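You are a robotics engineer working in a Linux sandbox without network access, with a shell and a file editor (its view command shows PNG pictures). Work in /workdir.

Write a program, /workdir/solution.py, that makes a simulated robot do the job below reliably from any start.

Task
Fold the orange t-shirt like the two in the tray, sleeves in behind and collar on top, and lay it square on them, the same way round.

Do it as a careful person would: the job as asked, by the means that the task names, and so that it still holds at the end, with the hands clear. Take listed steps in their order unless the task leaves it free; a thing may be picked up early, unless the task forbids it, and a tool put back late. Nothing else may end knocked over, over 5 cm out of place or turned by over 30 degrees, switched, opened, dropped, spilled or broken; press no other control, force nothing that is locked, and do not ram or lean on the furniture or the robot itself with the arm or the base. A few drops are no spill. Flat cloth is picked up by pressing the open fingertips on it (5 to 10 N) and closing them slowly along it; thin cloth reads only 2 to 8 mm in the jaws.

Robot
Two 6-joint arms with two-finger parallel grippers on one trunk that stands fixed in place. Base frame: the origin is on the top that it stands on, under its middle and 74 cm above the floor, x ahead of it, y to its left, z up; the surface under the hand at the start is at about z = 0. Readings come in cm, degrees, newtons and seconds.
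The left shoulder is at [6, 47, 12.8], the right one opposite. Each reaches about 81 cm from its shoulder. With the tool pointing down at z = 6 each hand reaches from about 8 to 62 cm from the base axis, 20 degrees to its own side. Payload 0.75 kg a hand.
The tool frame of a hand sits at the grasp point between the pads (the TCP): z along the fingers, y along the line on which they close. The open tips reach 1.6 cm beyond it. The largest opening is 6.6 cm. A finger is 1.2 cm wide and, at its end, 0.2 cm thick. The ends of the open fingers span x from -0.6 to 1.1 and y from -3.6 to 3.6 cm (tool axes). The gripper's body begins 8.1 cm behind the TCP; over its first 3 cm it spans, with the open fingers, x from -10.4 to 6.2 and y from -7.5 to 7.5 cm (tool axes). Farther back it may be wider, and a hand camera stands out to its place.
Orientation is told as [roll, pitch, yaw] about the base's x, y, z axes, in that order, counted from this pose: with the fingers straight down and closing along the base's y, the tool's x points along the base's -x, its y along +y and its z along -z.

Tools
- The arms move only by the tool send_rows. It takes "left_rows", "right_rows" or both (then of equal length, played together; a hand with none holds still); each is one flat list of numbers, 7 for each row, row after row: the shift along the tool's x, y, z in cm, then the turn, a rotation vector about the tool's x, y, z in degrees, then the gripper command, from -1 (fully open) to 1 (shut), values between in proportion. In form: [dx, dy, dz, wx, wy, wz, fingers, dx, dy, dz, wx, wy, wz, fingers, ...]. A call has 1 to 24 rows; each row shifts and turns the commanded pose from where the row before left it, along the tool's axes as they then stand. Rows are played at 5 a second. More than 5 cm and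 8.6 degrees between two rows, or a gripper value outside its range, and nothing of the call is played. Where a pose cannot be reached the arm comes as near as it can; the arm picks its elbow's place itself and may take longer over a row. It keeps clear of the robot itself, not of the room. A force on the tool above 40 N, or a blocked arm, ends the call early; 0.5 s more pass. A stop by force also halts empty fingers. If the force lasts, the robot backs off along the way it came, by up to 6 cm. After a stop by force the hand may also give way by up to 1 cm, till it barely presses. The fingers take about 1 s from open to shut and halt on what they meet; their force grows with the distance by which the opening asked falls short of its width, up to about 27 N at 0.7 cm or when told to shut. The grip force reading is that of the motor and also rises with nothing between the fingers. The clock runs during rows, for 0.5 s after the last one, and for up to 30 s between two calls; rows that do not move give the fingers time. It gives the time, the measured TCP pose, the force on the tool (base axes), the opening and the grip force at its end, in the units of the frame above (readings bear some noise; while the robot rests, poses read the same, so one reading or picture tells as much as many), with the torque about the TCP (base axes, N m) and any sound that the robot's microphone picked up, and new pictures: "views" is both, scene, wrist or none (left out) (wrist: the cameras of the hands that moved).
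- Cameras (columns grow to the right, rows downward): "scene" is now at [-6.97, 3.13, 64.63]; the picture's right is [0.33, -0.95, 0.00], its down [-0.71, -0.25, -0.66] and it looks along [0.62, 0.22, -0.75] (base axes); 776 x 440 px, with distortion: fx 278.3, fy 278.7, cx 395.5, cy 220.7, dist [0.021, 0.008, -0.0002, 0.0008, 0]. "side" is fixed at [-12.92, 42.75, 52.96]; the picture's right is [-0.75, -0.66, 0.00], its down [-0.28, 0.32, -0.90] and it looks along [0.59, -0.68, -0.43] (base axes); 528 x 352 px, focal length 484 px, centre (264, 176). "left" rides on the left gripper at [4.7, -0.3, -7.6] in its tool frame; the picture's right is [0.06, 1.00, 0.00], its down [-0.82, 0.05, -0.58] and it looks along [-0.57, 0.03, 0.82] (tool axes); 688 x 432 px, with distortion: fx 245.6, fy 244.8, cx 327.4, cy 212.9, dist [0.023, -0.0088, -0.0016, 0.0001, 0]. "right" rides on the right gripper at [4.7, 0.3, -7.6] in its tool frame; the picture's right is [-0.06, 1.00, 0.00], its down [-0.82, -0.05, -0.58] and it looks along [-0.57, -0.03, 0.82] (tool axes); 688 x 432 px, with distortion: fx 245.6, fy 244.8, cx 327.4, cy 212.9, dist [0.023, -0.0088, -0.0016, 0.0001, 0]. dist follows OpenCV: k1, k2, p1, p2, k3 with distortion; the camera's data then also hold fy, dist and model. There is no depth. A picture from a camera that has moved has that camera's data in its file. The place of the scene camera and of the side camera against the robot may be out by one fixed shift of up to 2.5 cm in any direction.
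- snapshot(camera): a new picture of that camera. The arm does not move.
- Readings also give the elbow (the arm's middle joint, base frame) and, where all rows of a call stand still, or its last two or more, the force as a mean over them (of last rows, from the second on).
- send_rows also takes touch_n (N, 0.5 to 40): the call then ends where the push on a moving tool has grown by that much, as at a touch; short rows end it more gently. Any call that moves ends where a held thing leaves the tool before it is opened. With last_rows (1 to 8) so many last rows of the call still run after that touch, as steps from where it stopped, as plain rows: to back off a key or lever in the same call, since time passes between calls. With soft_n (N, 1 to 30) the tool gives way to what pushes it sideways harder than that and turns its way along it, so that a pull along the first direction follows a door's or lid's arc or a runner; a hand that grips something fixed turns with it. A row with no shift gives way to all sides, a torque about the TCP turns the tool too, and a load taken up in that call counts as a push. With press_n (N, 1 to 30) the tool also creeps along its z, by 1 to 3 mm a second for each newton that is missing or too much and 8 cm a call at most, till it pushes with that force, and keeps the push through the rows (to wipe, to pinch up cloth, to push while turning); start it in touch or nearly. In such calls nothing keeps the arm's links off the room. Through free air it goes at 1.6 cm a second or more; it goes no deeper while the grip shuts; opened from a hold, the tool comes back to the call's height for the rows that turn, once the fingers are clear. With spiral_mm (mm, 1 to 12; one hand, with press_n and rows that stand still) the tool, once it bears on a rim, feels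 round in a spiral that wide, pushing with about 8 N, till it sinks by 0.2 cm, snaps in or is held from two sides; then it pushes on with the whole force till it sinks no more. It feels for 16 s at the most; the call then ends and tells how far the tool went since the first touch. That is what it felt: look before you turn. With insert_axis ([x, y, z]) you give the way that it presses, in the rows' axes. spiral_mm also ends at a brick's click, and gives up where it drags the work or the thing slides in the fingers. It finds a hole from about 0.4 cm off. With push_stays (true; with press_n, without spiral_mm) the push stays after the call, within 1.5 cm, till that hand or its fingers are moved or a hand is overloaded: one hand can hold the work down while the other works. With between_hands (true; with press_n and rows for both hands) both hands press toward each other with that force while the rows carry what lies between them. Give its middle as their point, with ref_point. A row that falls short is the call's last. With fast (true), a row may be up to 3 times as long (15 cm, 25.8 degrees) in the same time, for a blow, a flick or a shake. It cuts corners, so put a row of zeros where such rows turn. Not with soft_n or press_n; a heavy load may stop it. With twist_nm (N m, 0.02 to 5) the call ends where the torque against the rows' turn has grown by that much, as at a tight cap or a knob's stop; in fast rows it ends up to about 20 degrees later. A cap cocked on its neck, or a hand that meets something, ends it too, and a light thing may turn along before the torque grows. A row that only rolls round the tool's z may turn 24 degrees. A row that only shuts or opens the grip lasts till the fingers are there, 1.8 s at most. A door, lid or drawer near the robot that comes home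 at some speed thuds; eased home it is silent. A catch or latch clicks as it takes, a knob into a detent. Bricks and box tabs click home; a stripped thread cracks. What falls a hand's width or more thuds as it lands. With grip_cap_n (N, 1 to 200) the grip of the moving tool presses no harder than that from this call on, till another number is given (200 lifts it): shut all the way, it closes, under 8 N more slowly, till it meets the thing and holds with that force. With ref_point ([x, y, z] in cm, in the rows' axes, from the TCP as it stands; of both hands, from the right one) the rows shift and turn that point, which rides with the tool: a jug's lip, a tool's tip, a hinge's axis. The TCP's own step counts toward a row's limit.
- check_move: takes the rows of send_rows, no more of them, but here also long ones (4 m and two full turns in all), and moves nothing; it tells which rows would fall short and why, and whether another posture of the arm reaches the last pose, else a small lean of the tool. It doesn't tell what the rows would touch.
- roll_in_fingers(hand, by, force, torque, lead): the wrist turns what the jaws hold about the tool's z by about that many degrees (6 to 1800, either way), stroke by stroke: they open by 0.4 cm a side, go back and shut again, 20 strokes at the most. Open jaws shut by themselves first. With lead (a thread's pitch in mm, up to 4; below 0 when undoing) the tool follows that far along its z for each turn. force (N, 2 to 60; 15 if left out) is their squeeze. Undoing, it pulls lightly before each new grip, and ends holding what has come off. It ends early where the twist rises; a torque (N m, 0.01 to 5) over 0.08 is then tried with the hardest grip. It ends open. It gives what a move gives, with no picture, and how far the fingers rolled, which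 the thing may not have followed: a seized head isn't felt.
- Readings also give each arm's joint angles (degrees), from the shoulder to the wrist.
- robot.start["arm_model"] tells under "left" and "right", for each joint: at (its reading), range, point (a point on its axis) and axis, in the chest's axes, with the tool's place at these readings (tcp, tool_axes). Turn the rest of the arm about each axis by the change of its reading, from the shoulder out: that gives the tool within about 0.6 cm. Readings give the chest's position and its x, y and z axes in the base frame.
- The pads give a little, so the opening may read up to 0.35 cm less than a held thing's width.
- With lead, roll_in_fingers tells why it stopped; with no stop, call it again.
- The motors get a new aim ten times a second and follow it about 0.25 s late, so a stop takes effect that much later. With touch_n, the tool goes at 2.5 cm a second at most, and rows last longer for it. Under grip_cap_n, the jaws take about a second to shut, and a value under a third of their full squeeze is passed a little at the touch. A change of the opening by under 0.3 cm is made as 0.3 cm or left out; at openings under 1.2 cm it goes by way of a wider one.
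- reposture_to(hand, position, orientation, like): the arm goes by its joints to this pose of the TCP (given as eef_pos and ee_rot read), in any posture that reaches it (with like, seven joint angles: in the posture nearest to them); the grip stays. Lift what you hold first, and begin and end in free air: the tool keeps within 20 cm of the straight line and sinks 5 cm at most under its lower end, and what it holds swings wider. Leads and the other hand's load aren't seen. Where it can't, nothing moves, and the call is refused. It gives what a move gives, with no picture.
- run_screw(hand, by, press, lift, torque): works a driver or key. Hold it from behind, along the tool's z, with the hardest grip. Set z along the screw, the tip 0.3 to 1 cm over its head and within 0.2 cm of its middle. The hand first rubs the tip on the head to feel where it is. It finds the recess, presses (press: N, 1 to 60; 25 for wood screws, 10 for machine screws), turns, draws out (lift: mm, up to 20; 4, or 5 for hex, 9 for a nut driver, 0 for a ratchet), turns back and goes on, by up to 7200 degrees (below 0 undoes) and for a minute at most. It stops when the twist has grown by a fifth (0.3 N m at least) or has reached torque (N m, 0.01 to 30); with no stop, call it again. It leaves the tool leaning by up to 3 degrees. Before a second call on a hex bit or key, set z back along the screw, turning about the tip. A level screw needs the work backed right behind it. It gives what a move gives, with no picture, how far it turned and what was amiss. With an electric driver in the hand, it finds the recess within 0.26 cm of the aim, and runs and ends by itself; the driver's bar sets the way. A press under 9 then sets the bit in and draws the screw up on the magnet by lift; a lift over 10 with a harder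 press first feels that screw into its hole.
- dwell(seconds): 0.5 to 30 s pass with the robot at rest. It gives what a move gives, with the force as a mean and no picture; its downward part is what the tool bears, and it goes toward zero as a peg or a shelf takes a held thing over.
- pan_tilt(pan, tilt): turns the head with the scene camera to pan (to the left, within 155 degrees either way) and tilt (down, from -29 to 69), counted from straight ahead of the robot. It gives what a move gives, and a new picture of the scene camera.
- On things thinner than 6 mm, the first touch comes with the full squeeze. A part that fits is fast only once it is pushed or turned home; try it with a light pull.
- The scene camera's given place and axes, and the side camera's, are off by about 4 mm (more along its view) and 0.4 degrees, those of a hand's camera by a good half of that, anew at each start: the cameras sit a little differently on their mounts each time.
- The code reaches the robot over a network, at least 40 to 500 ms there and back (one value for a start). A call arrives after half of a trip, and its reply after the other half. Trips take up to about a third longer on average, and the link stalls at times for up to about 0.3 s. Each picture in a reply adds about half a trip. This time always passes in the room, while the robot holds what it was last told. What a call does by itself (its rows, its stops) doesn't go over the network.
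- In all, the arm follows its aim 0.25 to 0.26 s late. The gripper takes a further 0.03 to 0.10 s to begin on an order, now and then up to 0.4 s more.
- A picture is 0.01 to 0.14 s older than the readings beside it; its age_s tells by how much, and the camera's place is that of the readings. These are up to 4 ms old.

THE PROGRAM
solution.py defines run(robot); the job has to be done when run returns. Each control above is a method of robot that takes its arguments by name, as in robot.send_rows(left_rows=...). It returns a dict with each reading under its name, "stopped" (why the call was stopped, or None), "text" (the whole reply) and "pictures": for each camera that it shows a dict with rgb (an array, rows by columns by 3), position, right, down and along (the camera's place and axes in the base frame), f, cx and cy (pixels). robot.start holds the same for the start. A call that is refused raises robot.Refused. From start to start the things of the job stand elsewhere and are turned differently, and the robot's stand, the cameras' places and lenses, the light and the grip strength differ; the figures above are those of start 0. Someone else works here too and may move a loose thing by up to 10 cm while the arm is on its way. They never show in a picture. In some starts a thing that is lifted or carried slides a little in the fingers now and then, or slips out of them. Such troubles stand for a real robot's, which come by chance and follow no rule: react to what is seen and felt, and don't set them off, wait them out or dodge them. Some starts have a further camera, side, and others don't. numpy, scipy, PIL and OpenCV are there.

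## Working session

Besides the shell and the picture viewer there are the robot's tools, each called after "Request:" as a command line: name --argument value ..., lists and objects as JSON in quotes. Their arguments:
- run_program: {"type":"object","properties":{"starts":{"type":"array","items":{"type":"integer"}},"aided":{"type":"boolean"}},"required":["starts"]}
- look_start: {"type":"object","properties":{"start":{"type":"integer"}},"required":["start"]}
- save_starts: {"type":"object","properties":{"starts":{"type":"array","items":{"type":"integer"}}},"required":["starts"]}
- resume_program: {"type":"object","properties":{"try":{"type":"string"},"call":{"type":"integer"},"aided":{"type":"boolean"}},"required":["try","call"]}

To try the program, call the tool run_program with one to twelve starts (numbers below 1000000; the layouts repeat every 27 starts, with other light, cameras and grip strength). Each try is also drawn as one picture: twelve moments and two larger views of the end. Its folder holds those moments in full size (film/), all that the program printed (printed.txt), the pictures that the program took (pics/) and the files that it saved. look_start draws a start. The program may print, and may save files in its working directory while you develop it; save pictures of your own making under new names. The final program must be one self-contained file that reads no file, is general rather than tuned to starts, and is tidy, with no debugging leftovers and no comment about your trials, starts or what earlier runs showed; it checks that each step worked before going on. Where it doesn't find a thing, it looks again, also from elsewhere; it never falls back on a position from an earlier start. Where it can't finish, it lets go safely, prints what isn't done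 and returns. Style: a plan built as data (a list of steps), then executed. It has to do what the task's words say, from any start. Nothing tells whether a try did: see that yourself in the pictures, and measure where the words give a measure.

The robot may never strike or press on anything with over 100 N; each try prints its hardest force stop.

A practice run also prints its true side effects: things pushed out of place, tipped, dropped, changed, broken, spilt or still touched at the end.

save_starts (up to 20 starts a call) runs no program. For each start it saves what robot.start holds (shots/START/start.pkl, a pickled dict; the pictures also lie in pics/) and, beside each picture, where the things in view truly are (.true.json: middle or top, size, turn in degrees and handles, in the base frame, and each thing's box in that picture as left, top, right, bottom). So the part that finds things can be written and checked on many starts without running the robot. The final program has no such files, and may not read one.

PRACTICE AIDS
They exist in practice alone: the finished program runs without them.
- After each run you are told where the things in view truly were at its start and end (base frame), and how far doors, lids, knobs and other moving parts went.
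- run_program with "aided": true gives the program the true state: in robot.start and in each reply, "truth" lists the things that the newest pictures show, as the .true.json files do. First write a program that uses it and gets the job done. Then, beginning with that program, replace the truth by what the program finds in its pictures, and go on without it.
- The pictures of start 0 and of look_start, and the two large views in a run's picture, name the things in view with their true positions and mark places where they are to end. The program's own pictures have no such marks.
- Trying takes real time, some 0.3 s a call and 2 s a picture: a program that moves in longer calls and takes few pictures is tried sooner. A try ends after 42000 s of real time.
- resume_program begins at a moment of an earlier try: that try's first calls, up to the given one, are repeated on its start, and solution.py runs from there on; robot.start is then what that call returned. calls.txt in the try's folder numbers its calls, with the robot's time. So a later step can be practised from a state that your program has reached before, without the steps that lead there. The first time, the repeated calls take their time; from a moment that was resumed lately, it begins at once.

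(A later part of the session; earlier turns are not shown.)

```bash
cd /workdir; cat src/d_scene.py src/e_cloth.py
```

```text
# ---------------------------------------------------------------- camera, table and tray
# The frames of the pile and of the tray lie in their middles and head from the collar's end to the fold's.

PILE_LENGTH, PILE_WIDTH, PILE_TOP = 22.9, 18.9, 4.6
PILE_OUTLINE = [(-11.4, 5.4), (-10.3, 2), (-10.3, -2), (-11.4, -5.4), (-9.3, -9.3), (0, -9.3), (11.3, -8.4),
                (11.3, 8.4), (0, 9.3), (-9.3, 9.3)]
FOOT_OUTLINE = [(-2.7, 41.4), (1.7, 37.0), (10.2, 37.0), (16.5, 43.3), (16.5, 52)]
TRAY_OUTLINE = box(-15, 15, 11.75)


def find_camera_error(picture):
    """How far the head camera is off its given place, from where it sees the arms' feet."""
    light = from_above(picture, np.zeros(6), 0).max(-1)
    dark = blur(np.clip(2 - 2.8 * light / np.median(light[norm(MAP - (20, 0)) < 35]), 0, 1), 0.2)
    points, normals = border(FOOT_OUTLINE, 0.5, closed=False)
    shifts = grid(*[np.arange(-6, 6, 0.15)] * 2)
    places, pixels = [], []
    for mirror in ((1, 1), (1, -1)):
        inner, outer = (sample(dark, shifts[:, None] + (points + side * normals) * mirror) for side in (-0.4, 0.4))
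        contrast = (inner - outer).mean(-1)
        if contrast.max() < 0.35:
            return None
        places.append(np.r_[points.mean(0) * mirror, 0])
        pixels.append(project(picture, places[-1] + np.r_[shifts[contrast.argmax()], 0], np.zeros(6)))
    return least_squares(lambda error: np.r_[(project(picture, places, error) - pixels).ravel() / 0.4,
                                             error[:3] / 1.5, error[3:] / 0.3], np.zeros(6)).x


def find_pile(picture, error, known=None):
    """The green shirt's frame; its outline and the seams of its collar tell which way round it lies."""
    image = from_above(picture, error, PILE_TOP - 0.5)
    green = ndimage.binary_fill_holes(largest(green_mask(image)))
    if area(green) < 0.75 * PILE_LENGTH * PILE_WIDTH:
        return None
    field, nudges = blur(green, 0.3), (-0.5, 0, 0.5)
    frame = fit_outline(field, PILE_OUTLINE, np.r_[MAP[green].mean(0), 0] + grid(nudges, nudges, range(0, 360, 3)))[0]
    shade = np.log(image[..., 0] + 10)
    seams = np.maximum(blur(shade, 0.9) - blur(shade, 0.3), 0)
    ends = frame + grid([0], [0], (0, 180))
    collars = sample(seams, placed(ends, grid(np.arange(-8.5, -3, 0.5), np.arange(-5, 5.1, 0.5)))).mean(-1)
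    frame = ends[np.argmax(collars if known is None else way(ends[:, 2]) @ way(known[2]))]
    frame[2] = wrap(frame[2])
    frame, quality = fit_outline(field, PILE_OUTLINE, frame + grid(nudges, nudges, (-3, 0, 3)))
    return frame if quality > 0.55 else None


def find_tray(picture, error, guess, slack):
    """The tray's frame, within the slack (cm) of the guess: a grey rectangle on the wood."""
    red, _, blue = channels(from_above(picture, error, 1.2))
    grey = np.clip(1.3 - (red - blue) / (0.18 * red + 1), 0, 1) * np.clip((235 - blue) / 60, 0, 1)
    steps = np.arange(-slack, slack + 0.1, 0.8)
    frame, quality = fit_outline(blur(grey, 0.25), TRAY_OUTLINE, guess + grid(steps, steps, 4 * steps))
    return frame if quality > 0.25 else None


def find_table(picture, error, tray):
    """The table's top: the rectangle about the robot at whose edges the wood's colour ends."""
    red, _, blue = channels(from_above(picture, error, 0))
    wooden = blur((red - blue) / (red + 20), 0.4)
    seen = morph((red > 90) & (off_box(tray, MAP, 15, 11.75) > 1), cv2.MORPH_ERODE, 0.5)
    wooden = np.clip(wooden / np.median(wooden[seen & (norm(MAP) < 30)]), 0, 1)
    turns, distances, along = np.arange(90), np.arange(10, 85, 0.5), np.arange(-50, 51, 2)
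    frames = grid([0], [0], range(360))[:, None, None]
    points = at(frames, distances[:, None], along)
    values, valid = sample(wooden, points), sample(seen, points) > 0.9
    valid = valid[:, :-4] & valid[:, 4:]
    steps = ((values[:, :-4] - values[:, 4:]) * valid).sum(-1) / (valid.sum(-1) + 10)
    turn = turns[(steps.max(-1) ** 2).reshape(4, 90).sum(0).argmax()]
    top = np.ones(seen.shape, bool)
    for direction in range(turn, 360, 90):
        if steps[direction].max() > 0.12:
            top &= MAP @ way(direction) < distances[2:][steps[direction].argmax()]
    return top


def off_box(frames, points, half_length, half_width):
    """How far the points lie outside of a rectangle about the frame's origin."""
    beyond = np.abs(local(frames, points)) - (half_length, half_width)
    return norm(np.maximum(beyond, 0)) + np.minimum(beyond.max(-1), 0)


def off_robot(points):
    """How far points on the table are from the camera's post and the arms' feet."""
    x, aside = points[..., 0], np.abs(np.abs(points[..., 1]) - SHOULDERS[0, 1]) - 10
    feet = np.maximum.reduce([x - 16.5, aside, (np.abs(x - 6) - 4.2 + aside) / np.sqrt(2)])
    return np.minimum(norm(points) - 5.5, feet)


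# ---------------------------------------------------------------- the shirt

SHIRT_LENGTH, HEM_WIDTH = 43.0, 32.0
SUN_V, SUN_RADIUS, WAVES_V = 13.4, 2.5, 18.1
FOLD_V = 22.6
BULGE = 0.5
DEBUG = []


def yoke(across):
    """How far the shirt's upper edge lies below the collar's peaks, so far from its middle."""
    return np.interp(np.abs(across), (0, 2.5, 5.4, 14.8), (1.2, 1, 0, 4))


def find_print(image, mask):
    """The shirt's frame according to the sun and waves on its chest, or None if they don't show whole."""
    red, green, blue = channels(image)
    pale = (2 * green + blue) / (3 * red + 1)
    ring = way(np.arange(0, 360, 20))

    def rim(middles, width):
        inner, outer = (sample(pale, middles[:, None] + (SUN_RADIUS + side * width) * ring) for side in (-1, 1))
        return inner - outer

    middles = MAP[(depth_in(hull(mask)) > 0) & (depth_in((green > 0.86 * red) & (green < 1.15 * red)) > 1.3)]
    roundness = np.percentile(rim(middles, 1.1), 15, axis=-1)
    if roundness.max(initial=0) < 0.13:
        return None
    middles = middles[norm(middles - middles[roundness.argmax()]) < 1.5]
    frames = np.r_[middles[rim(middles, 0.5).mean(-1).argmax()], 0] + grid([0], [0], range(0, 360, 4))
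    spots = placed(frames, grid(np.arange(-1, 1.1, 0.25) + WAVES_V - SUN_V, np.arange(-3.5, 3.6, 0.5)))
    ripple = pale - blur(pale, 0.4)
    strength = sample(blur(np.abs(ripple), 0.4), spots) / roundness.max()
    best = np.sqrt(strength).mean(-1).argmax()
    if np.percentile(strength[best], 20) < 0.03:
        return None
    along_x, along_y = (sample(slope, spots[best]) for slope in np.gradient(ripple))
    down = wrap(np.angle(np.sum((along_x + 1j * along_y) ** 2), deg=True), 2 * frames[best, 2]) / 2
    return np.r_[frames[best, :2] - SUN_V * way(down), down]


def near(points, others, radius=7):
    return norm(points[:, None] - np.reshape(others, (-1, 2))).min(-1, initial=np.inf) < radius


class Cloth:
    """The orange shirt as it is seen from above."""

    def __init__(self, image, mask):
        self.frame = find_print(image, mask)
        if self.frame is not None:
            mask = mask | (off_box(np.r_[at(self.frame, 15.5), self.frame[2]], MAP, 4.5, 4.5) < 0.5)
        self.mask = largest(blur(ndimage.binary_fill_holes(mask), 0.35) > 0.5)
        self.cells = MAP[self.mask]
        self.middle = self.cells.mean(0)
        self.area = area(self.mask)
        self.edge = self.trace()

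    def trace(self):
        """The outline, counter-clockwise, as a point every half centimetre."""
        loops = cv2.findContours(self.mask.astype(np.uint8), cv2.RETR_EXTERNAL, cv2.CHAIN_APPROX_NONE)[0]
        loop = max(loops, key=len)[:, 0, ::-1] * CELL + MAP_ORIGIN
        loop = ndimage.gaussian_filter1d(loop, 1.5, axis=0, mode="wrap")
        run = np.r_[0, np.cumsum(norm(np.diff(loop, axis=0)))]
        return np.stack([np.interp(np.arange(0, run[-1], 0.5), run, values) for values in loop.T], -1)

    def corners(self):
        """Where along the outline it has corners, and the angles inside them."""
        before, after = (np.roll(self.edge, shift, 0) - self.edge for shift in (8, -8))
        angles = (heading(before) - heading(after)) % 360
        places = np.flatnonzero((angles == ndimage.minimum_filter1d(angles, 11, mode="wrap")) & (angles < 140))
        return places, angles[places]

    def inside(self, point, radius=3.8):
        """The middle of the cloth that lies within this radius of a point of its edge."""
        return self.cells[norm(self.cells - point) < radius].mean(0)

    def corner_pairs(self, held):
        """Pairs of corners to hang the shirt from, each with a penalty.

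        Sharp corners far apart along one side serve best, and better than those that were last held.
        """
        places, angles = self.corners()
        points = self.edge[places]
        stale = near(points, held)
        for pair in map(list, combinations(range(len(points)), 2)):
            gap = points[pair[1]] - points[pair[0]]
            share = np.mean(local(np.r_[points[pair[0]], heading(gap)], self.cells)[:, 1] > 0)
            penalty = (angles[pair].sum() / 20 + (0, 3, 30)[stale[pair].sum()] + 12 * min(share, 1 - share)
                       + max(28 - norm(gap * (0.8, 1)), 0))
            yield penalty, points[pair]

    def hem(self, held):
        """The two ends of the hem, a straight edge between two parallel sides; None if it doesn't lie open."""
        places = self.corners()[0]
        best, least = None, 5.5
        for first, last in grid(places, places).astype(int):
            stretch = np.roll(self.edge, -first, 0)[:(last - first) % len(self.edge) + 1]
            ends = stretch[[0, -1]]
            width, inward = norm(ends[1] - ends[0]), np.r_[ends.mean(0), heading(ends[1] - ends[0]) + 90]
            if not 23 < width < 35 or (self.frame is not None and local(self.frame, inward[:2])[0] < 31):
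                continue
            bow = np.abs(local(inward, stretch)[:, 0] + 0.7).mean()
            starts = grid((4, 8, 12, 15), [0])
            widths = np.r_[width, self.extent(inward, starts, 90) + self.extent(inward, starts, -90)]
            fault = (bow / 1.1) ** 2 + np.mean(((widths + 1 - HEM_WIDTH) / 2.8) ** 2)
            if self.frame is not None:
                fault /= 1.5
            elif self.area < 1200:
                fault += (1, 3, 7)[near(ends, held).sum()]
            if fault < least:
                best, least = ends, fault
        return best

    def extent(self, frame, starts, direction, convex=False):
        """How far the cloth goes on from each of these local points in a local direction."""
        steps = np.arange(0, 45, CELL)
        rays = placed(frame, starts)[:, None] + steps[:, None] * way(frame[2] + direction)
        return steps[(sample(hull(self.mask) if convex else self.mask, rays) < 0.5).argmax(-1)]

    def outermost(self, frame, starts, direction):
        """Like extent, but on past any gap, such as a hand in front of the cloth."""
        steps = np.arange(22, 0, -CELL / 2)
        rays = placed(frame, starts)[:, None] + steps[:, None] * way(frame[2] + direction)
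        return ((sample(self.mask, rays) > 0.5) * (steps + CELL * 0.75)).max(-1)

    def flat(self, tolerance):
        """The shirt's frame if it lies front up with its outline true within the tolerance, else None."""
        if self.frame is None:
            return None
        frame, levels = self.frame, np.arange(24, 35)
        for _ in range(3):
            left, right = (self.extent(frame, grid(levels, [0]), side) for side in (90, -90))
            slope, offset = np.polyfit(levels - SUN_V, (left - right) / 2, 1)
            frame = self.turned(frame[2] - self.frame[2] + np.degrees(np.clip(slope, -0.3, 0.3)))
        sleeves = [self.extent(frame, grid([9, 12, 15], [0]), side).max() for side in (90, -90)]
        length = 20 + self.extent(frame, grid([20], [-11, 11]), 0).min()
        flaws = (HEM_WIDTH - 0.5 - (left + right).min(), (left + right).max() - HEM_WIDTH - 2, abs(offset) / 2,
                 (SHIRT_LENGTH - 1.5 - length) / 2, (19.5 - min(sleeves)) / 2.5, self.yoke_flaw(frame) / 2)
        DEBUG[:] = flaws
        return frame if max(flaws) < tolerance else None

    def halved(self):
        """The shirt's frame and length if it lies front up with its lower half behind, else None."""
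        if self.frame is None:
            return None
        body = self.cells[np.abs(local(self.frame, self.cells)[:, 1]) < 12]
        turns = np.arange(-25, 25.1, 0.5)
        frame = self.turned(turns[np.ptp(body @ way(self.frame[2] + turns).T, axis=0).argmin()])
        top, length = np.percentile(local(frame, body)[:, 0], (0, 100))
        sides = [self.extent(frame, grid([8, 13, 18], [0]), side, convex=True).min() for side in (90, -90)]
        square = abs(length - FOLD_V - 0.7) < 1.7 and abs(top) < 3 and min(sides) > 11.5
        neck, misshape = self.neck(np.r_[at(frame, 11), frame[2]])
        return (frame, length) if square and self.yoke_flaw(frame) < 2 and abs(neck) < 1.8 and misshape < 0.7 else None

    def neck(self, frame):
        """How far to the left of the frame's axis the collar lies, and by how much its outline is out of shape."""
        across, shifts = np.arange(-7, 7.1, 0.5), np.arange(-4, 4.1, CELL)
        tops = np.array([self.extent(frame, grid([0], across + shift), 180) + yoke(across) for shift in shifts])
        misshape = (tops - 0.7 * np.outer(tops @ across / (across @ across), across)).std(-1)
        return shifts[misshape.argmin()], misshape.min()

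    def margins(self, pile):
        """How far the cloth passes the pile's left and right side, its fold and its collar, all along each."""
        stations = np.arange(-7, 7.1)
        sides = [self.outermost(pile, grid(stations + 1, [0]), side) - PILE_WIDTH / 2 - BULGE for side in (90, -90)]
        fold, top = (self.outermost(pile, grid([0], -stations), end) - PILE_LENGTH / 2 for end in (0, 180))
        return np.array(sides + [fold - BULGE, top + yoke(stations) - CELL])

    def untidiness(self, pile):
        """The worst way in which the folded shirt differs from the pile under it, as a share of what is allowed."""
        margins, (neck, misshape) = self.margins(pile), self.neck(pile)
        halves = np.stack([np.median(margins[:, :8], -1), np.median(margins[:, 7:], -1)], -1)
        edges, skews = halves.max(-1), np.diff(halves)
        sticking_out = margins - halves.mean(-1, keepdims=True) - skews * np.linspace(-1, 1, margins.shape[-1])
        faults = (np.abs(halves).max() / 2.5, np.abs(edges[::2] + edges[1::2]).max() / 2.5, np.abs(skews).max() / 2.2,
                  sticking_out.max() / 1.8, -sticking_out.min() / 2.5, abs(neck) / 2.2, misshape / 0.7)
        DEBUG[:] = *edges, *faults
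        return max(faults)

    def yoke_flaw(self, frame):
        """By how much the collar and the shoulders fall short of their outline."""
        across = np.arange(-10, 10.1)
        return (10 - self.extent(frame, grid([10], across), 180) - yoke(across).clip(0.5)).max() - 1

    def turned(self, angle):
        """The print's frame, turned about the print."""
        frame = np.r_[at(self.frame, SUN_V), self.frame[2] + angle]
        return np.r_[at(frame, -SUN_V), frame[2]]


def find_cloth(picture, error, palette, table):
    image = from_above(picture, error, 0.7)
    mask = largest(ndimage.binary_fill_holes(palette.orange_mask(image)), table)
    return Cloth(image, mask) if area(mask & table) > 80 else None


def find_packet(picture, error, palette, tray, loft=1.0):
    """The shirt where it lies on the pile, thickest at its fold; all that looks warm in front of the tray is of it."""
    camera = np.asarray(picture["position"])
    image = from_above(picture, error, PILE_TOP + loft * (1 + 0.07 * local(tray, MAP)[..., 0].clip(-11, 11)))
    behind = camera[:2] + (MAP - camera[:2]) * camera[2] / (camera[2] - PILE_TOP - loft)
    in_front = off_box(tray, behind, 15, 11.75) < -1
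    mask = palette.orange_mask(image) | morph(warm_mask(image) & ~green_mask(image) & in_front, cv2.MORPH_OPEN, 0.5)
    mask = largest(ndimage.binary_fill_holes(mask & (off_box(tray, MAP, 15, 11.75) < 4)), in_front)
    return Cloth(image, mask) if area(mask) > 80 else None
```

```bash
cd /workdir; cat src/f_paths.py
```

```text
# ---------------------------------------------------------------- paths of the hands
# Each function gives the keys of one movement, for one frame or for many at once. A pair's frame
# lies between the two hands, and its side is 1 or -1 as the cloth is to lie ahead of them or behind.

HEM_SPAN, SIDE_SPAN = 27.5, 15.0
SIDE_U, SHOULDER_GRIP_V, FOLD_GRIP_INSET = 9.3, 6.0, 2.4
HANDS_V = (SHOULDER_GRIP_V - FOLD_GRIP_INSET) / 2


def raised(keys, height):
    """These keys so much higher, except for a hand that is parked."""
    keys = keys.copy()
    keys[..., 2] += height * at_work(keys)
    return keys


def outward(hand, points):
    return heading(points - SHOULDERS[hand, :2])


def pair_frame(left, right):
    return np.r_[(left + right) / 2, wrap(heading(left - right) - 90)]


def crosswise(frame, ahead, collar):
    """The frame of a pair of hands that stand along a shirt; collar is 1 with the left hand at that end, else -1."""
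    return np.concatenate([at(frame, ahead), wrap(frame[..., 2:3] + 90 * collar)], -1)


def trailing(hand, frame):
    """One hand hangs the shirt up and lays it along the frame's axis."""
    stops = ((at(frame, -22), 53, 45), (at(frame, -24), 46, 35), (at(frame, 23), 1.5, 0))
    return [alone(hand, key(point, z, outward(hand, point), lean, give=FREE)) for point, z, lean in stops]


def spreading(frame, side, length, span):
    """Both hands hang the shirt up by two corners and draw it out over this length."""
    start = length - np.where(side > 0, 10, 4)
    return [abreast(frame, side * ahead, z, span, 10, side * tilt, give) for ahead, z, tilt, give in
            ((start, 50, 0, LOOSE), (length, 41, 0, LOOSE), (4, 4, 10, STEADY), (0, 1.2, 20, STEADY))]


def halving(frame, side, span):
    """Both hands hang the shirt up by the line of its fold and lay it down, the collar to that side."""
    return [abreast(frame, side * ahead, z, span, 10, side * tilt) for ahead, z, tilt in
            ((24, 26, 0), (22, 21, 0), (0, 1.8, 35))]


def side_pinch(frame, side, span):
    """Both hands stand on the line along which one side of the halved shirt is to be folded."""
    return abreast(frame, -side * SIDE_U, 0, span, 22, 0, LEVEL)


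def zigzag(frame, side, collar, span, outward_by=0, turn=0):
    """Both hands lay the far side on the pile, turn back over it and end with the held side tucked under.

    The far side can be laid farther outward, and turned about the middle of its fold. The hand
    at the fold's end has the stiffer cloth, so it is carried a little higher and farther back.
    """
    keys, fold_hand = [], int(collar > 0)
    for ahead, z, tilt, share in ((-5.6, 31, 0, 1), (11.9, 17, 0, 1), (2.6, 9.6, 18, 0.45), (-6.5, 3, 35, 0)):
        fold = at(frame, side * (PILE_WIDTH / 2 + share * outward_by))
        fold = np.concatenate([fold, frame[..., 2:] + share * turn], -1)
        keys.append(abreast(fold, side * (ahead - PILE_WIDTH / 2), PILE_TOP + z, span, 22, side * tilt, CLOSE))
        keys[-1][..., fold_hand, :2] -= side * 1.5 * (1 - share) * way(frame[..., 2])
        keys[-1][..., fold_hand, 2] += share
    return keys


def patting(frame, ahead, span, z):
    """Both hands press one side of the folded shirt down and rise again."""
    return [abreast(frame, ahead, PILE_TOP + height, span, 41 - 1.1 * span, 0, CLOSE) for height in (8, z, 8)]


def tray_route(start, goal, delay, bow):
    """Frames of the tray on a way that bulges by the bow; with a delay above 1 it turns late, below 1 early."""
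    turn = wrap(goal[2] - start[2])
    return [np.concatenate([start[:2] + share * (goal - start)[:2] + np.sqrt(4 * share * (1 - share)) * bow,
                            start[2] + turn * share ** np.asarray(delay)[..., None]], -1)
            for share in np.linspace(0, 1, 11)]


def trailed(route, rim):
    """Where the tray really goes: it swings in behind the hand at this rim, as far as the soft grip lets it."""
    frames, grip = route[:1], (way(rim) * (15, 11.75)).T
    for frame in route[1:]:
        hand, tail = at(frame, *grip), at(frames[-1], *(-8 * way(rim).T))
        angle = frame[:, 2] + wrap(heading(hand - tail) - rim - frame[:, 2]).clip(-12, 12)
        frames.append(np.c_[at(np.c_[hand, angle], *-grip), angle])
    return frames


def hauling(hand, route, rim, flip):
    """One hand leads the tray by the middle of the rim that faces this way."""
    reach, yaw = np.where(rim % 180 == 0, 14.85, 11.6), route[0][..., 2] + rim + 90 * flip
    yaw = wrap(yaw, outward(hand, route[0][..., :2])) - route[0][..., 2]
    return [alone(hand, key(frame[..., :2] + reach[..., None] * way(frame[..., 2] + rim), 0.3,
                            frame[..., 2] + yaw, 0, 10 * flip, (2, 8, 5))) for frame in route]


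# ---------------------------------------------------------------- choosing places

FLAT_SPOTS = covering([(-2, -15), (22, -15), (30, -22), (40, -14), (40, 14), (30, 22), (22, 15), (-2, 15)], 6)
HALVED_SPOTS = covering([(-2, -15), (11, -23), (22, -14), (22, 14), (11, 23), (-2, 15)], 5)
TRAILED_SPOTS = covering(box(-26, 26, 9), 6)
TRAY_RIM = border(TRAY_OUTLINE, 3)[0]
WORK_SPOT = np.array([30.0, 0.0])


def crowding(room, frames, spots, mirror=(1, 1), margin=2.0):
    """A penalty for each frame in which these spots come too near the edge of the free room."""
    points = spots * np.stack(np.broadcast_arrays(*mirror), -1)[..., None, :]
    free = sample(room, at(frames[..., None, :3], points[..., 0], points[..., 1]))
    return (np.maximum(margin - free, 0) ** 2).sum(-1)


def scraping(trays):
    """A penalty for each of these frames of the tray in which it comes near the robot."""
    return 10 * np.maximum(2 - off_robot(placed(trays, TRAY_RIM)).min(-1), 0) ** 3


def best_of(candidates, what):
    """The cheapest of several (cost, choice) pairs."""
    cost, choice = min(candidates, key=lambda candidate: candidate[0])
    if not np.isfinite(cost):
        raise Setback(f"the arms have no way to {what}")
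    return choice


def reach_pair(points):
    """The frame in which the two hands best reach these two points on the table."""
    frames = np.array([pair_frame(*points), pair_frame(*points[::-1])])
    span = norm(points[0] - points[1])
    return cheapest(frames, (frames[:, 2] / 45) ** 2, lambda some: effort(abreast(some, 0, 0, span, 10, 0, LEVEL)))


def place_trail(room, hand):
    options = grid(range(14, 48, 4), range(-28, 29, 4), range(-180, 180, 15))
    bias = (crowding(room, options, TRAILED_SPOTS) + (norm(options[:, :2] - WORK_SPOT) / 8) ** 2
            + 8 * way(options[:, 2])[:, 0] ** 2)
    return cheapest(options, bias, lambda some: effort(*trailing(hand, some)))


def place_spread(room, sides, span):
    options = grid(range(6, 60, 2), range(-28, 29, 4), range(-75, 76, 15), sides, (42, 46, 50))
    options = options[norm(at(options, 20 * options[:, 3]) - WORK_SPOT) < 22]
    side, length = options[:, 3:].T
    swept = grid((0.6, 0.8, 1), range(-15, 16, 5))
    hanging = at(options[:, None], (side * length)[:, None] * swept[:, 0], swept[:, 1])
    bias = (crowding(room, options, FLAT_SPOTS, (side, max(span / 34, 1)), 1.0) + 2.5 * (50 - length)
            + 4 * crowding(room, options, grid((-3, 2), (-span / 2, span / 2)), (side, 1), 3.5)
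            + 2 * (np.maximum(3 - off_robot(hanging), 0) ** 2).sum(-1)
            + (at(options, 20 * side)[:, 1] / 7) ** 2 + (options[:, 2] / 35) ** 2 + 60 * (side < 0))

    def cost(some):
        regrip = effort(abreast(some, -some[:, 3], 0, span, 10, 0, LEVEL))
        retreat = abreast(some, -3 * some[:, 3], 3, span, 10, 20 * some[:, 3])
        return effort(*spreading(some, some[:, 3], some[:, 4], span), retreat) + regrip.clip(0, 40)

    return cheapest(options, bias, cost)


def place_halved(room, side, collar, span):
    options = grid(range(10, 50, 3), range(-32, 33, 3), range(-90, 91, 15))
    shirts = np.c_[at(options, side * FOLD_V), options[:, 2] + 90 + 90 * side]
    options = np.c_[options, crosswise(shirts, SHOULDER_GRIP_V + SIDE_SPAN / 2, collar)]
    options = options[np.abs(options[:, 5]) < 70]
    bias = (crowding(room, options, HALVED_SPOTS, (side, 1), 3.0) + (norm(options[:, 3:5] - WORK_SPOT) / 8) ** 2
            + (options[:, 2] / 60) ** 2 + (options[:, 5] / 40) ** 2)

    def cost(some):
        later = [effort(side_pinch(some[:, 3:], either, SIDE_SPAN)) for either in (1, -1)]
        path = halving(some, side, span) + [abreast(some, -3 * side, 8, span, 10, 35 * side)]
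        return effort(*path) + np.minimum(*later) + np.maximum(*later).clip(0, 30) / 3

    return cheapest(options, bias, cost)


def laying_effort(piles, collar, sides):
    """How awkward it is to lay the shirt on piles that lie like these, from the better side and the worse."""
    efforts = [effort(*zigzag(crosswise(piles, HANDS_V, collar), side, collar, SIDE_SPAN)) for side in sides]
    return np.min(efforts, 0) + np.max(efforts, 0).clip(0, 30) / 3


def place_tray(room, tray, collar, sides=(1, -1)):
    options = grid(range(22, 40, 3), range(-26, 27, 4), np.arange(-60, 61, 10) - 90 * collar)
    bias = (5 * crowding(room, options, TRAY_RIM) + (norm(options[:, :2] - tray[:2]) / 5) ** 2
            + (wrap(options[:, 2] - tray[2]) / 22) ** 2 + np.maximum(20 - np.abs(options[:, 1]), 0))
    return cheapest(options, bias, lambda some: laying_effort(some, collar, sides), batch=40)


def choose_haul(room, hand, tray, pile, goal, whim):
    def route(some):
        return tray_route(tray, goal, some[..., 2], some[..., 3:])

    options = grid((0, 90, 180, 270), (1, -1), (0.5, 1, 2.5), (-3, 0, 3), (-3, 0, 3))
    pushed = np.maximum(-way(tray[2] + options[:, 0]) @ (goal - tray)[:2], 0)
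    gap = off_box(pile, placed(tray, way(options[:, 0]) * (15, 11.75)), PILE_LENGTH / 2, PILE_WIDTH / 2)
    really = trailed(route(options), options[:, 0])
    bias = (sum(crowding(room, frames, TRAY_RIM, margin=1.0) + scraping(frames) for frames in route(options) + really)
            + (wrap(really[-1][:, 2] - goal[2]) / 4) ** 2
            + np.abs(np.log(options[:, 2])) + norm(options[:, 3:]) + pushed / 10 + 6 * (options[:, 0] == 180)
            + 12 * (3.5 - gap).clip(0, 2) ** 2 + whim(len(options)) + np.repeat(whim(8), len(options) // 8))
    cost, option = cheapest(options, bias, lambda some: effort(*hauling(hand, route(some)[::2], *some.T[:2]), between=0))
    return cost, (route(option), hauling(hand, route(option), *option[:2]))
```

```bash
cd /workdir; cat src/g_job.py
```

```text
# ---------------------------------------------------------------- the job

VIEWS = ((0, 60), (25, 52), (-25, 52), (0, 69))


class Job:
    """What is known of the scene, and what the robot can do in it."""

    def __init__(self, robot):
        self.robot, self.arms = robot, Arms(robot)
        self.view = self.picture = self.error = self.palette = self.table = self.clear = None
        self.home = self.tray = self.pile_in_tray = self.cloth = None
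        self.tray_taken = False
        self.held, self.missed = [], []
        self.openings = self.spreads = self.all_spreads = self.hauls = self.draws = self.packets = 0
        self.alarmed = self.approved = False
        self.chance = np.random.default_rng(0)

    # ------------------------------------------------ looking

    def look(self):
        """Parks the arms and finds everything anew, turning the head while something is missing."""
        self.cloth = None
        self.arms.park(view=self.view == VIEWS[0])
        reply = self.arms.reading
        for view in VIEWS:
            if view != self.view:
                reply, self.view = self.robot.pan_tilt(pan=view[0], tilt=view[1]), view
            self.picture = reply["pictures"]["scene"]
            if self.locate():
                return
        self.cloth = None

    def locate(self):
        if self.error is None:
            self.error = find_camera_error(self.picture)
        tray_shows = self.error is not None and self.locate_tray(self.picture)
        if self.error is None or self.tray is None:
            return False
        if self.table is None:
            self.palette = Palette(from_above(self.picture, self.error, 0))
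            self.table = find_table(self.picture, self.error, self.tray)
            self.clear = np.minimum(depth_in(self.table), off_robot(MAP))
        self.cloth = find_cloth(self.picture, self.error, self.palette, self.table)
        if self.on_pile():
            self.cloth = find_packet(self.picture, self.error, self.palette, self.tray)
        return self.on_pile() or (self.found() and tray_shows)

    def locate_tray(self, picture):
        pile = find_pile(picture, self.error, self.tray)
        guess, slack = (self.tray, 10.4) if pile is None else (pile, 3.2)
        tray = None if guess is None else find_tray(picture, self.error, guess, slack)
        if tray is None:
            return False
        self.tray = tray
        if pile is not None:
            self.pile_in_tray = np.r_[local(tray, pile[:2]), pile[2] - tray[2]]
        if not self.tray_taken:
            self.home = tray
        return True

    def pile(self):
        return np.r_[at(self.tray, *self.pile_in_tray[:2]), self.tray[2] + self.pile_in_tray[2]]

    def room(self, *trays):
        """How far each cell is from the table's edge, the robot and the tray, also in these other places."""
        return np.minimum.reduce([self.clear] + [off_box(tray, MAP, 15, 11.75) for tray in (self.tray, *trays)])

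    def tray_room(self):
        return self.clear if self.cloth is None or self.on_pile() else np.minimum(self.clear, -depth_in(self.cloth.mask))

    def check_unmoved(self):
        """Compares the newest picture with the one that the movement was planned on."""
        before, now = (from_above(p, self.error, 2) for p in (self.picture, self.arms.reading["pictures"]["scene"]))
        alarmed, self.alarmed = self.alarmed, False
        for what, find, region in (("shirt", self.palette.orange_mask, depth_in(self.cloth.mask) > -6),
                                   ("tray", green_mask, off_box(self.tray, MAP, 15, 11.75) < 4)):
            beyond = -depth_in(hull(find(before) & region))
            fresh = find(now) & ~find(before) & self.table & (beyond > 1) & (beyond < 11)
            if area(morph(fresh, cv2.MORPH_OPEN, 0.5)) > 20 and not alarmed:
                self.alarmed = True
                raise Setback(f"the {what} seems to have been moved")

    # ------------------------------------------------ what holds

    def found(self):
        return self.cloth is not None

    def on_pile(self):
        return self.found() and sample(self.cloth.mask, self.tray[:2]) > 0.5

    def has_room(self):
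        return self.found() and off_box(self.tray, WORK_SPOT, 15, 11.75) > 11

    def grips_near(self, corners):
        """Where to pinch the cloth near these corners, clear of the tray, the robot and the table's edge."""
        cells = self.cloth.cells
        penalty = 10 * np.maximum(2.5 - sample(self.room(), cells), 0) + 10 * near(cells, self.missed, 2.5)
        return np.array([cells[(norm(cells - self.cloth.inside(corner)) + penalty).argmin()] for corner in corners])

    def hem(self):
        """Where to pinch the ends of the hem, unless they are out of reach or have been tried in vain."""
        ends = self.cloth.hem(self.held)
        if ends is None or self.spreads >= 2:
            return None
        points = self.grips_near(ends)
        return points if norm(points - ends).max() < 5 and np.isfinite(reach_pair(points)[0]) else None

    def hem_shows(self):
        return self.has_room() and not self.on_pile() and self.hem() is not None

    def flat_frame(self):
        return self.cloth.flat(np.clip(0.25 * self.all_spreads + 0.7, 1, 3))

    def lies_flat(self):
        return self.has_room() and self.flat_frame() is not None

    def collar_hand(self):
        return 1 if wrap(self.cloth.frame[2]) < 0 else -1

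    def side_grips(self):
        """The frame and span of the hands over the halved shirt, and the sides toward which they can fold it."""
        shirt, length = self.cloth.halved()
        span = length - FOLD_GRIP_INSET - SHOULDER_GRIP_V
        pair = crosswise(shirt, SHOULDER_GRIP_V + span / 2, self.collar_hand())
        return pair, span, [side for side in (1, -1) if np.isfinite(effort(side_pinch(pair, side, span)))]

    def lies_halved(self):
        return self.found() and not self.on_pile() and self.cloth.halved() is not None and any(self.side_grips()[2])

    def tray_in_reach(self):
        return (self.lies_halved()
                and laying_effort(self.pile(), self.collar_hand(), self.side_grips()[2]) < 22 + 12 * self.draws)

    def lies_on_pile(self):
        """The shape is judged from near, the less strictly the more tries it has taken; later only the place."""
        if not self.on_pile():
            return False
        if self.approved:
            return norm(self.cloth.middle - self.pile()[:2]) < 4
        return self.cloth.untidiness(self.pile()) < 0.75 + 0.08 * self.packets

    def tray_at_home(self):
        return self.tray is None or (norm(self.tray[:2] - self.home[:2]) < 2.7
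                                     and abs(wrap(self.tray[2] - self.home[2])) < 10)

    def finished(self):
        return self.lies_on_pile() and self.tray_at_home()

    # ------------------------------------------------ gripping

    def hover(self, keys, height, opening):
        self.arms.move(raised(keys, 13), raised(keys, height), opening=opening, view=True)
        self.check_unmoved()

    def press(self, keys, force):
        """Lowers the open fingertips to these keys, and on until they bear with this force."""
        hands = at_work(keys)
        stiffness = 800 / norm(keys[:, :2] - SHOULDERS[:, :2])
        trim = self.arms.lag().clip(-1.2, 1.2)
        trim[:, 2] += stiffness / 65 - (force - 2) / stiffness
        for _ in range(7):
            self.arms.move(keys, trim=trim * hands[:, None], pace=3.5)
            missing = (force - self.arms.read("wrist_force")[:, 2]) * hands
            amiss = (missing > 0) | (missing < -15)
            if not amiss.any():
                return
            trim[:, 2] -= (missing + 3).clip(-7, 12) / stiffness * amiss

    def pinch(self, keys, opening, force):
        hands = at_work(keys)
        self.hover(keys, 3, opening)
        self.missed += list(keys[hands, :2])
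        self.press(keys, force)
        self.shut(hands, "shirt")
        self.missed = []

    def shut(self, hands, what):
        self.arms.move(opening=np.where(hands, 0, self.arms.opening), trim=self.arms.trim)
        self.check_holding(hands, what)

    def check_holding(self, hands=BOTH, what="shirt"):
        if not self.arms.holding()[hands].all():
            raise Setback(f"a hand has no hold on the {what}")

    def release(self, opening, away):
        """Opens the jaws and draws the fingers out of the cloth, this way and then up."""
        self.arms.move(opening=opening, trim=self.arms.trim)
        keys = self.arms.keys.copy()
        keys[at_work(keys), :3] += np.r_[away, 1.0]
        self.arms.move(keys, raised(keys, 8), trim=self.arms.trim)

    def let_go(self):
        """Frees both hands; a shirt that hangs from them is first laid on the table by one."""
        self.arms.back_off()
        aloft = self.arms.holding() & (self.arms.tips()[:, 2] > 10)
        if aloft.any():
            hand = int(aloft[1])
            self.arms.move(opening=np.where(np.arange(2) == hand, 0, 4))
            self.arms.move(alone(hand, self.arms.keys[hand]))
            self.trail(hand)
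        elif self.arms.tips()[:, 2].min() < 15:
            self.release(np.maximum(self.arms.opening, 2.6), (0, 0))

    def hang_by_one(self, point, z):
        """Hangs the shirt from one point, so that a corner falls lowest, and lays it out at length."""
        choices = []
        for hand in (0, 1):
            grip = alone(hand, key(point, z, outward(hand, point), give=(60, 20, 3)))
            choices.append((effort(raised(grip, 12), grip) + place_trail(self.room(), hand)[0], (hand, grip)))
        hand, grip = best_of(choices, "pick the shirt up")
        self.pinch(grip, 4, 9)
        self.trail(hand)

    def trail(self, hand):
        place = best_of([place_trail(self.room(), hand)], "lay the shirt down")
        hang, *lay = trailing(hand, place)
        self.arms.move(raised(self.arms.keys, max(32 - self.arms.keys[hand, 2], 0)), hang, pause=1)
        self.check_holding(hand)
        self.arms.move(*lay)
        self.release(4, 2 * way(place[2]))
        self.held, self.spreads = [], 0

    def hang_by_two(self, points, span, turn_over):
        """Hangs the shirt from two points and draws it flat, turned over or not, or (None) as is easiest."""
        pair, apart = best_of([reach_pair(points)], "reach both corners"), norm(points[0] - points[1])
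        side = np.sign(local(pair, self.cloth.middle)[0])
        sides = {None: [1, -1], False: [side], True: [-side]}[turn_over]
        place = best_of([place_spread(self.room(), sides, span)], "spread the shirt")
        hang, *draw = spreading(place, *place[3:], span)
        self.pinch(abreast(pair, 0, 0, apart, 10, 0, LEVEL), 4, 9)
        self.arms.move(abreast(pair, 5 * side * (turn_over is not None), 15, apart), hang, pause=1)
        self.check_holding()
        self.arms.move(*draw, pace=3.7)
        self.release(3, -3 * place[3] * way(place[2]))
        self.held = draw[-1][:, :2]

    # ------------------------------------------------ the steps

    def search(self):
        self.error = self.table = None

    def make_room(self):
        places = np.r_[0, 0, self.home[2]] + grid(range(6, 46, 3), range(-44, 45, 3), range(-45, 46, 15))
        penalty = (5 * crowding(self.tray_room(), places, TRAY_RIM) + norm(places - self.home) / 10
                   + np.maximum(17 - off_box(places, WORK_SPOT, 15, 11.75), 0) ** 2)
        self.slide_tray(places[penalty.argmin()])

    def open_out(self):
        """Hangs the shirt by two of its corners, now and then by one, so that others fall free."""
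        self.openings, self.spreads, self.approved = self.openings + 1, 0, False
        if self.on_pile():
            cells, collar = self.cloth.cells, at(self.pile(), *self.chance.uniform((-8, -5), (-5, 5)))
            self.hang_by_one(self.cloth.inside(cells[norm(cells - collar).argmin()]), PILE_TOP + 1)
            return
        choices = []
        for penalty, corners in sorted(self.cloth.corner_pairs(self.held), key=lambda pair: pair[0])[:6]:
            points = self.grips_near(corners)
            whim = self.chance.uniform(0, min(self.openings - 1, 5))
            choices.append((penalty + norm(points - corners).sum() + reach_pair(points)[0] / 3 + whim, points))
        cost, points = min(choices, key=lambda choice: choice[0], default=(np.inf, None))
        if not np.isfinite(cost):
            self.hang_by_one(self.grips_near([self.cloth.cells[norm(self.cloth.cells - WORK_SPOT).argmin()]])[0], 0)
        elif self.openings % 7 == 0 and self.cloth.area < 1100:
            self.hang_by_one(points[near(points, self.held).argmin()], 0)
        else:
            apart = norm(points[0] - points[1])
            self.hang_by_two(points, np.clip(HEM_SPAN, apart, apart + 9), None)

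    def spread(self):
        """Draws the shirt flat by its hem, and turns it over if its print doesn't show."""
        points = self.hem()
        self.spreads, self.all_spreads = self.spreads + 1, self.all_spreads + 1
        self.hang_by_two(points, HEM_SPAN, self.cloth.frame is None)

    def fold_half(self):
        shirt = self.flat_frame()
        widths = [min(self.cloth.extent(shirt, [(FOLD_V, 0)], side)[0], 16.2) - 2.5 for side in (90, -90)]
        pair = best_of([reach_pair(at(shirt, FOLD_V, widths * np.array([1, -1])))], "reach both sides")
        span = sum(widths)
        side = np.sign(local(pair, shirt[:2])[0])
        choices = []
        for collar in (1, -1):
            tray_cost, berth = place_tray(self.clear, self.tray, collar)
            cost, place = place_halved(self.room(berth), side, collar, span)
            choices.append((tray_cost + cost, place))
        place = best_of(choices, "fold the shirt in half")
        hang, *lay = halving(place, side, span + 0.4)
        self.pinch(abreast(pair, 0, 0, span, 5, 0, LEVEL), 4, 9)
        self.held = lay[-1][:, :2]
        self.openings = self.spreads = self.all_spreads = self.draws = 0
        self.arms.move(abreast(pair, 0, 22, span + 0.4), raised(hang, 5), hang)
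        self.check_holding()
        self.arms.move(*lay, pace=3)
        self.release(2.2, -3 * side * way(place[2]))

    def draw_tray(self):
        berth = place_tray(self.tray_room(), self.tray, self.collar_hand(), self.side_grips()[2])
        self.slide_tray(best_of([berth], "lay the shirt on the pile"))
        self.draws += 1

    def fold_sides(self):
        (pair, span, sides), collar = self.side_grips(), self.collar_hand()
        over_pile = crosswise(self.pile(), HANDS_V, collar)
        choices = []
        for side in sides:
            sleeve = self.cloth.extent(pair, [(0, 0)], 90 + 90 * side)[0]
            cost = effort(side_pinch(pair, side, span)) + effort(*zigzag(over_pile, side, collar, span)).clip(0, 200)
            choices.append((cost + np.clip(22 - sleeve, 0, 6), side))
        side = best_of(choices, "fold the sides in")
        self.pinch(side_pinch(pair, side, span), (6.4, 4.5)[::collar], 16)
        self.arms.move(abreast(pair, -side * 3, 10, span, 22, 0, CLOSE), abreast(pair, 0, 33, span, 22, 0, CLOSE))
        self.lay_square(side, collar, span + 0.3)
        self.release(2.4, -4 * side * way(over_pile[2]))
        self.packets += 1
        for ahead, apart, z in ((-6.6, 17, 0.2), (6.6, 17, 0.1), (6.8, 8, 0.7)):
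            *press, rise = patting(crosswise(self.pile(), 0.3, collar), side * ahead, apart, z)
            self.arms.move(*press, opening=3.5, pace=3)
            self.arms.move(rise)

    def lay_square(self, side, collar, span):
        """Lays the hanging shirt on the pile, and lifts it and lays it anew while its edges miss the pile's."""
        far = int(side != collar)
        aim = np.zeros(3)
        for tolerance in (0.55, 0.65, 0.8, 1.0, 1.3, np.inf):
            pile = self.pile()
            aimed = crosswise(pile, HANDS_V + aim[2], collar)
            touch, turn, middle, end = zigzag(aimed, side, collar, span, aim[0], aim[1] * side * collar)
            self.arms.move(raised(touch, 5), raised(touch, 1), pause=3)
            self.check_holding()
            self.arms.move(touch, turn, trim=self.arms.lag() * (0.5, 0.5, 1), pace=2.5)
            self.arms.move(middle, end, trim=self.arms.lag() * (0, 0, 1), pace=2.5)
            self.arms.move(trim=self.arms.lag(), view=True)
            picture = self.arms.reading["pictures"]["scene"]
            self.locate_tray(picture)
            packet = find_packet(picture, self.error, self.palette, self.tray, loft=1.8)
            if packet is None:
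                raise Setback("the shirt doesn't show on the pile")
            margins = packet.margins(self.pile())
            upper, lower, top = map(np.median, (margins[far, :6], margins[far, -6:], margins[3, 7 * far:][:8]))
            misses = np.array([(upper + lower) / 2 + 0.25, (lower - upper) / 2, 0.2 - top])
            log("LAY", side, collar, aim, misses)
            if np.abs(misses).max() < tolerance:
                return
            if norm(pile[:2] - self.pile()[:2]) < 1:
                aim = np.clip(aim - misses * (1.1, 4.5, 0.6), (-4, -15, -2.5), (5, 15, 2.5))
            self.arms.move(*(abreast(aimed, 2 * side, PILE_TOP + z, span - 1.3, 22, 0, CLOSE) for z in (14, 26)))

    def return_tray(self):
        self.approved = True
        places = self.home + grid(*[np.arange(-1.5, 1.6, 0.25)] * 2, [0])
        self.slide_tray(places[np.argmin(scraping(places) + 8 * norm(places - self.home) ** 2)])

    def slide_tray(self, goal):
        def whim(count):
            return self.chance.uniform(0, 12 * min(self.hauls, 3), count)

        hauls = [choose_haul(self.tray_room(), hand, self.tray, self.pile(), goal, whim) for hand in (0, 1)]
        route, (grip, *haul) = best_of(hauls, "move the tray")
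        hands = at_work(grip)
        self.hover(grip, 4.5, 2.8)
        self.hauls += 1
        self.press(grip, 8)
        if self.arms.tips()[hands, 2].max() > 1.3:
            raise Setback("a finger has come down on the tray's rim or the pile")
        self.shut(hands, "tray")
        self.tray_taken = True
        try:
            self.arms.move(*haul, pace=3)
        finally:
            misses = (np.array([grip, *haul]) - self.arms.keys)[:, hands.argmax(), :4] * (1, 1, 0, 0.25)
            self.tray = route[norm(misses).argmin()]
        self.hauls = 0
        self.release(2.4, (0, 0))


# ---------------------------------------------------------------- the plan

Step = namedtuple("Step", "name act holds tries")

PLAN = [
    Step("find the shirt and the tray", Job.search, Job.found, 5),
    Step("have the middle of the table free", Job.make_room, Job.has_room, 12),
    Step("open the shirt out until its hem shows", Job.open_out, Job.hem_shows, 30),
    Step("spread the shirt, front up", Job.spread, Job.lies_flat, 30),
    Step("fold its lower half behind", Job.fold_half, Job.lies_halved, 10),
    Step("draw the tray within reach of both hands", Job.draw_tray, Job.tray_in_reach, 14),
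    Step("fold the sleeves in behind and lay the shirt on the pile", Job.fold_sides, Job.lies_on_pile, 5),
    Step("put the tray back", Job.return_tray, Job.finished, 6),
]


def attempt(job, act, name):
    """Does one thing, frees the hands if it goes wrong, and looks at the result."""
    for action in (act, Job.let_go, Job.let_go):
        try:
            action(job)
            job.look()
            return
        except (Setback, job.robot.Refused) as trouble:
            print(f"Setback while trying to {name}: {trouble}")


def run(robot):
    job = Job(robot)
    tries_left = [step.tries for step in PLAN]
    attempt(job, Job.search, "look at the table")
    while True:
        due = next((index + 1 for index in reversed(range(len(PLAN))) if PLAN[index].holds(job)), 0)
        if due == len(PLAN):
            print("The shirt lies folded on the pile, and the tray is in its place.")
            return
        if not all(tries_left[due:]):
            break
        tries_left[due] -= 1
        attempt(job, PLAN[due].act, PLAN[due].name)
    for _ in range(tries_left[-1]):
        if not job.tray_at_home():
            attempt(job, Job.return_tray, PLAN[-1].name)
    undone = PLAN[due:-1] if job.tray_at_home() else PLAN[due:]
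    print("Not done: " + "; ".join(step.name for step in undone))
```

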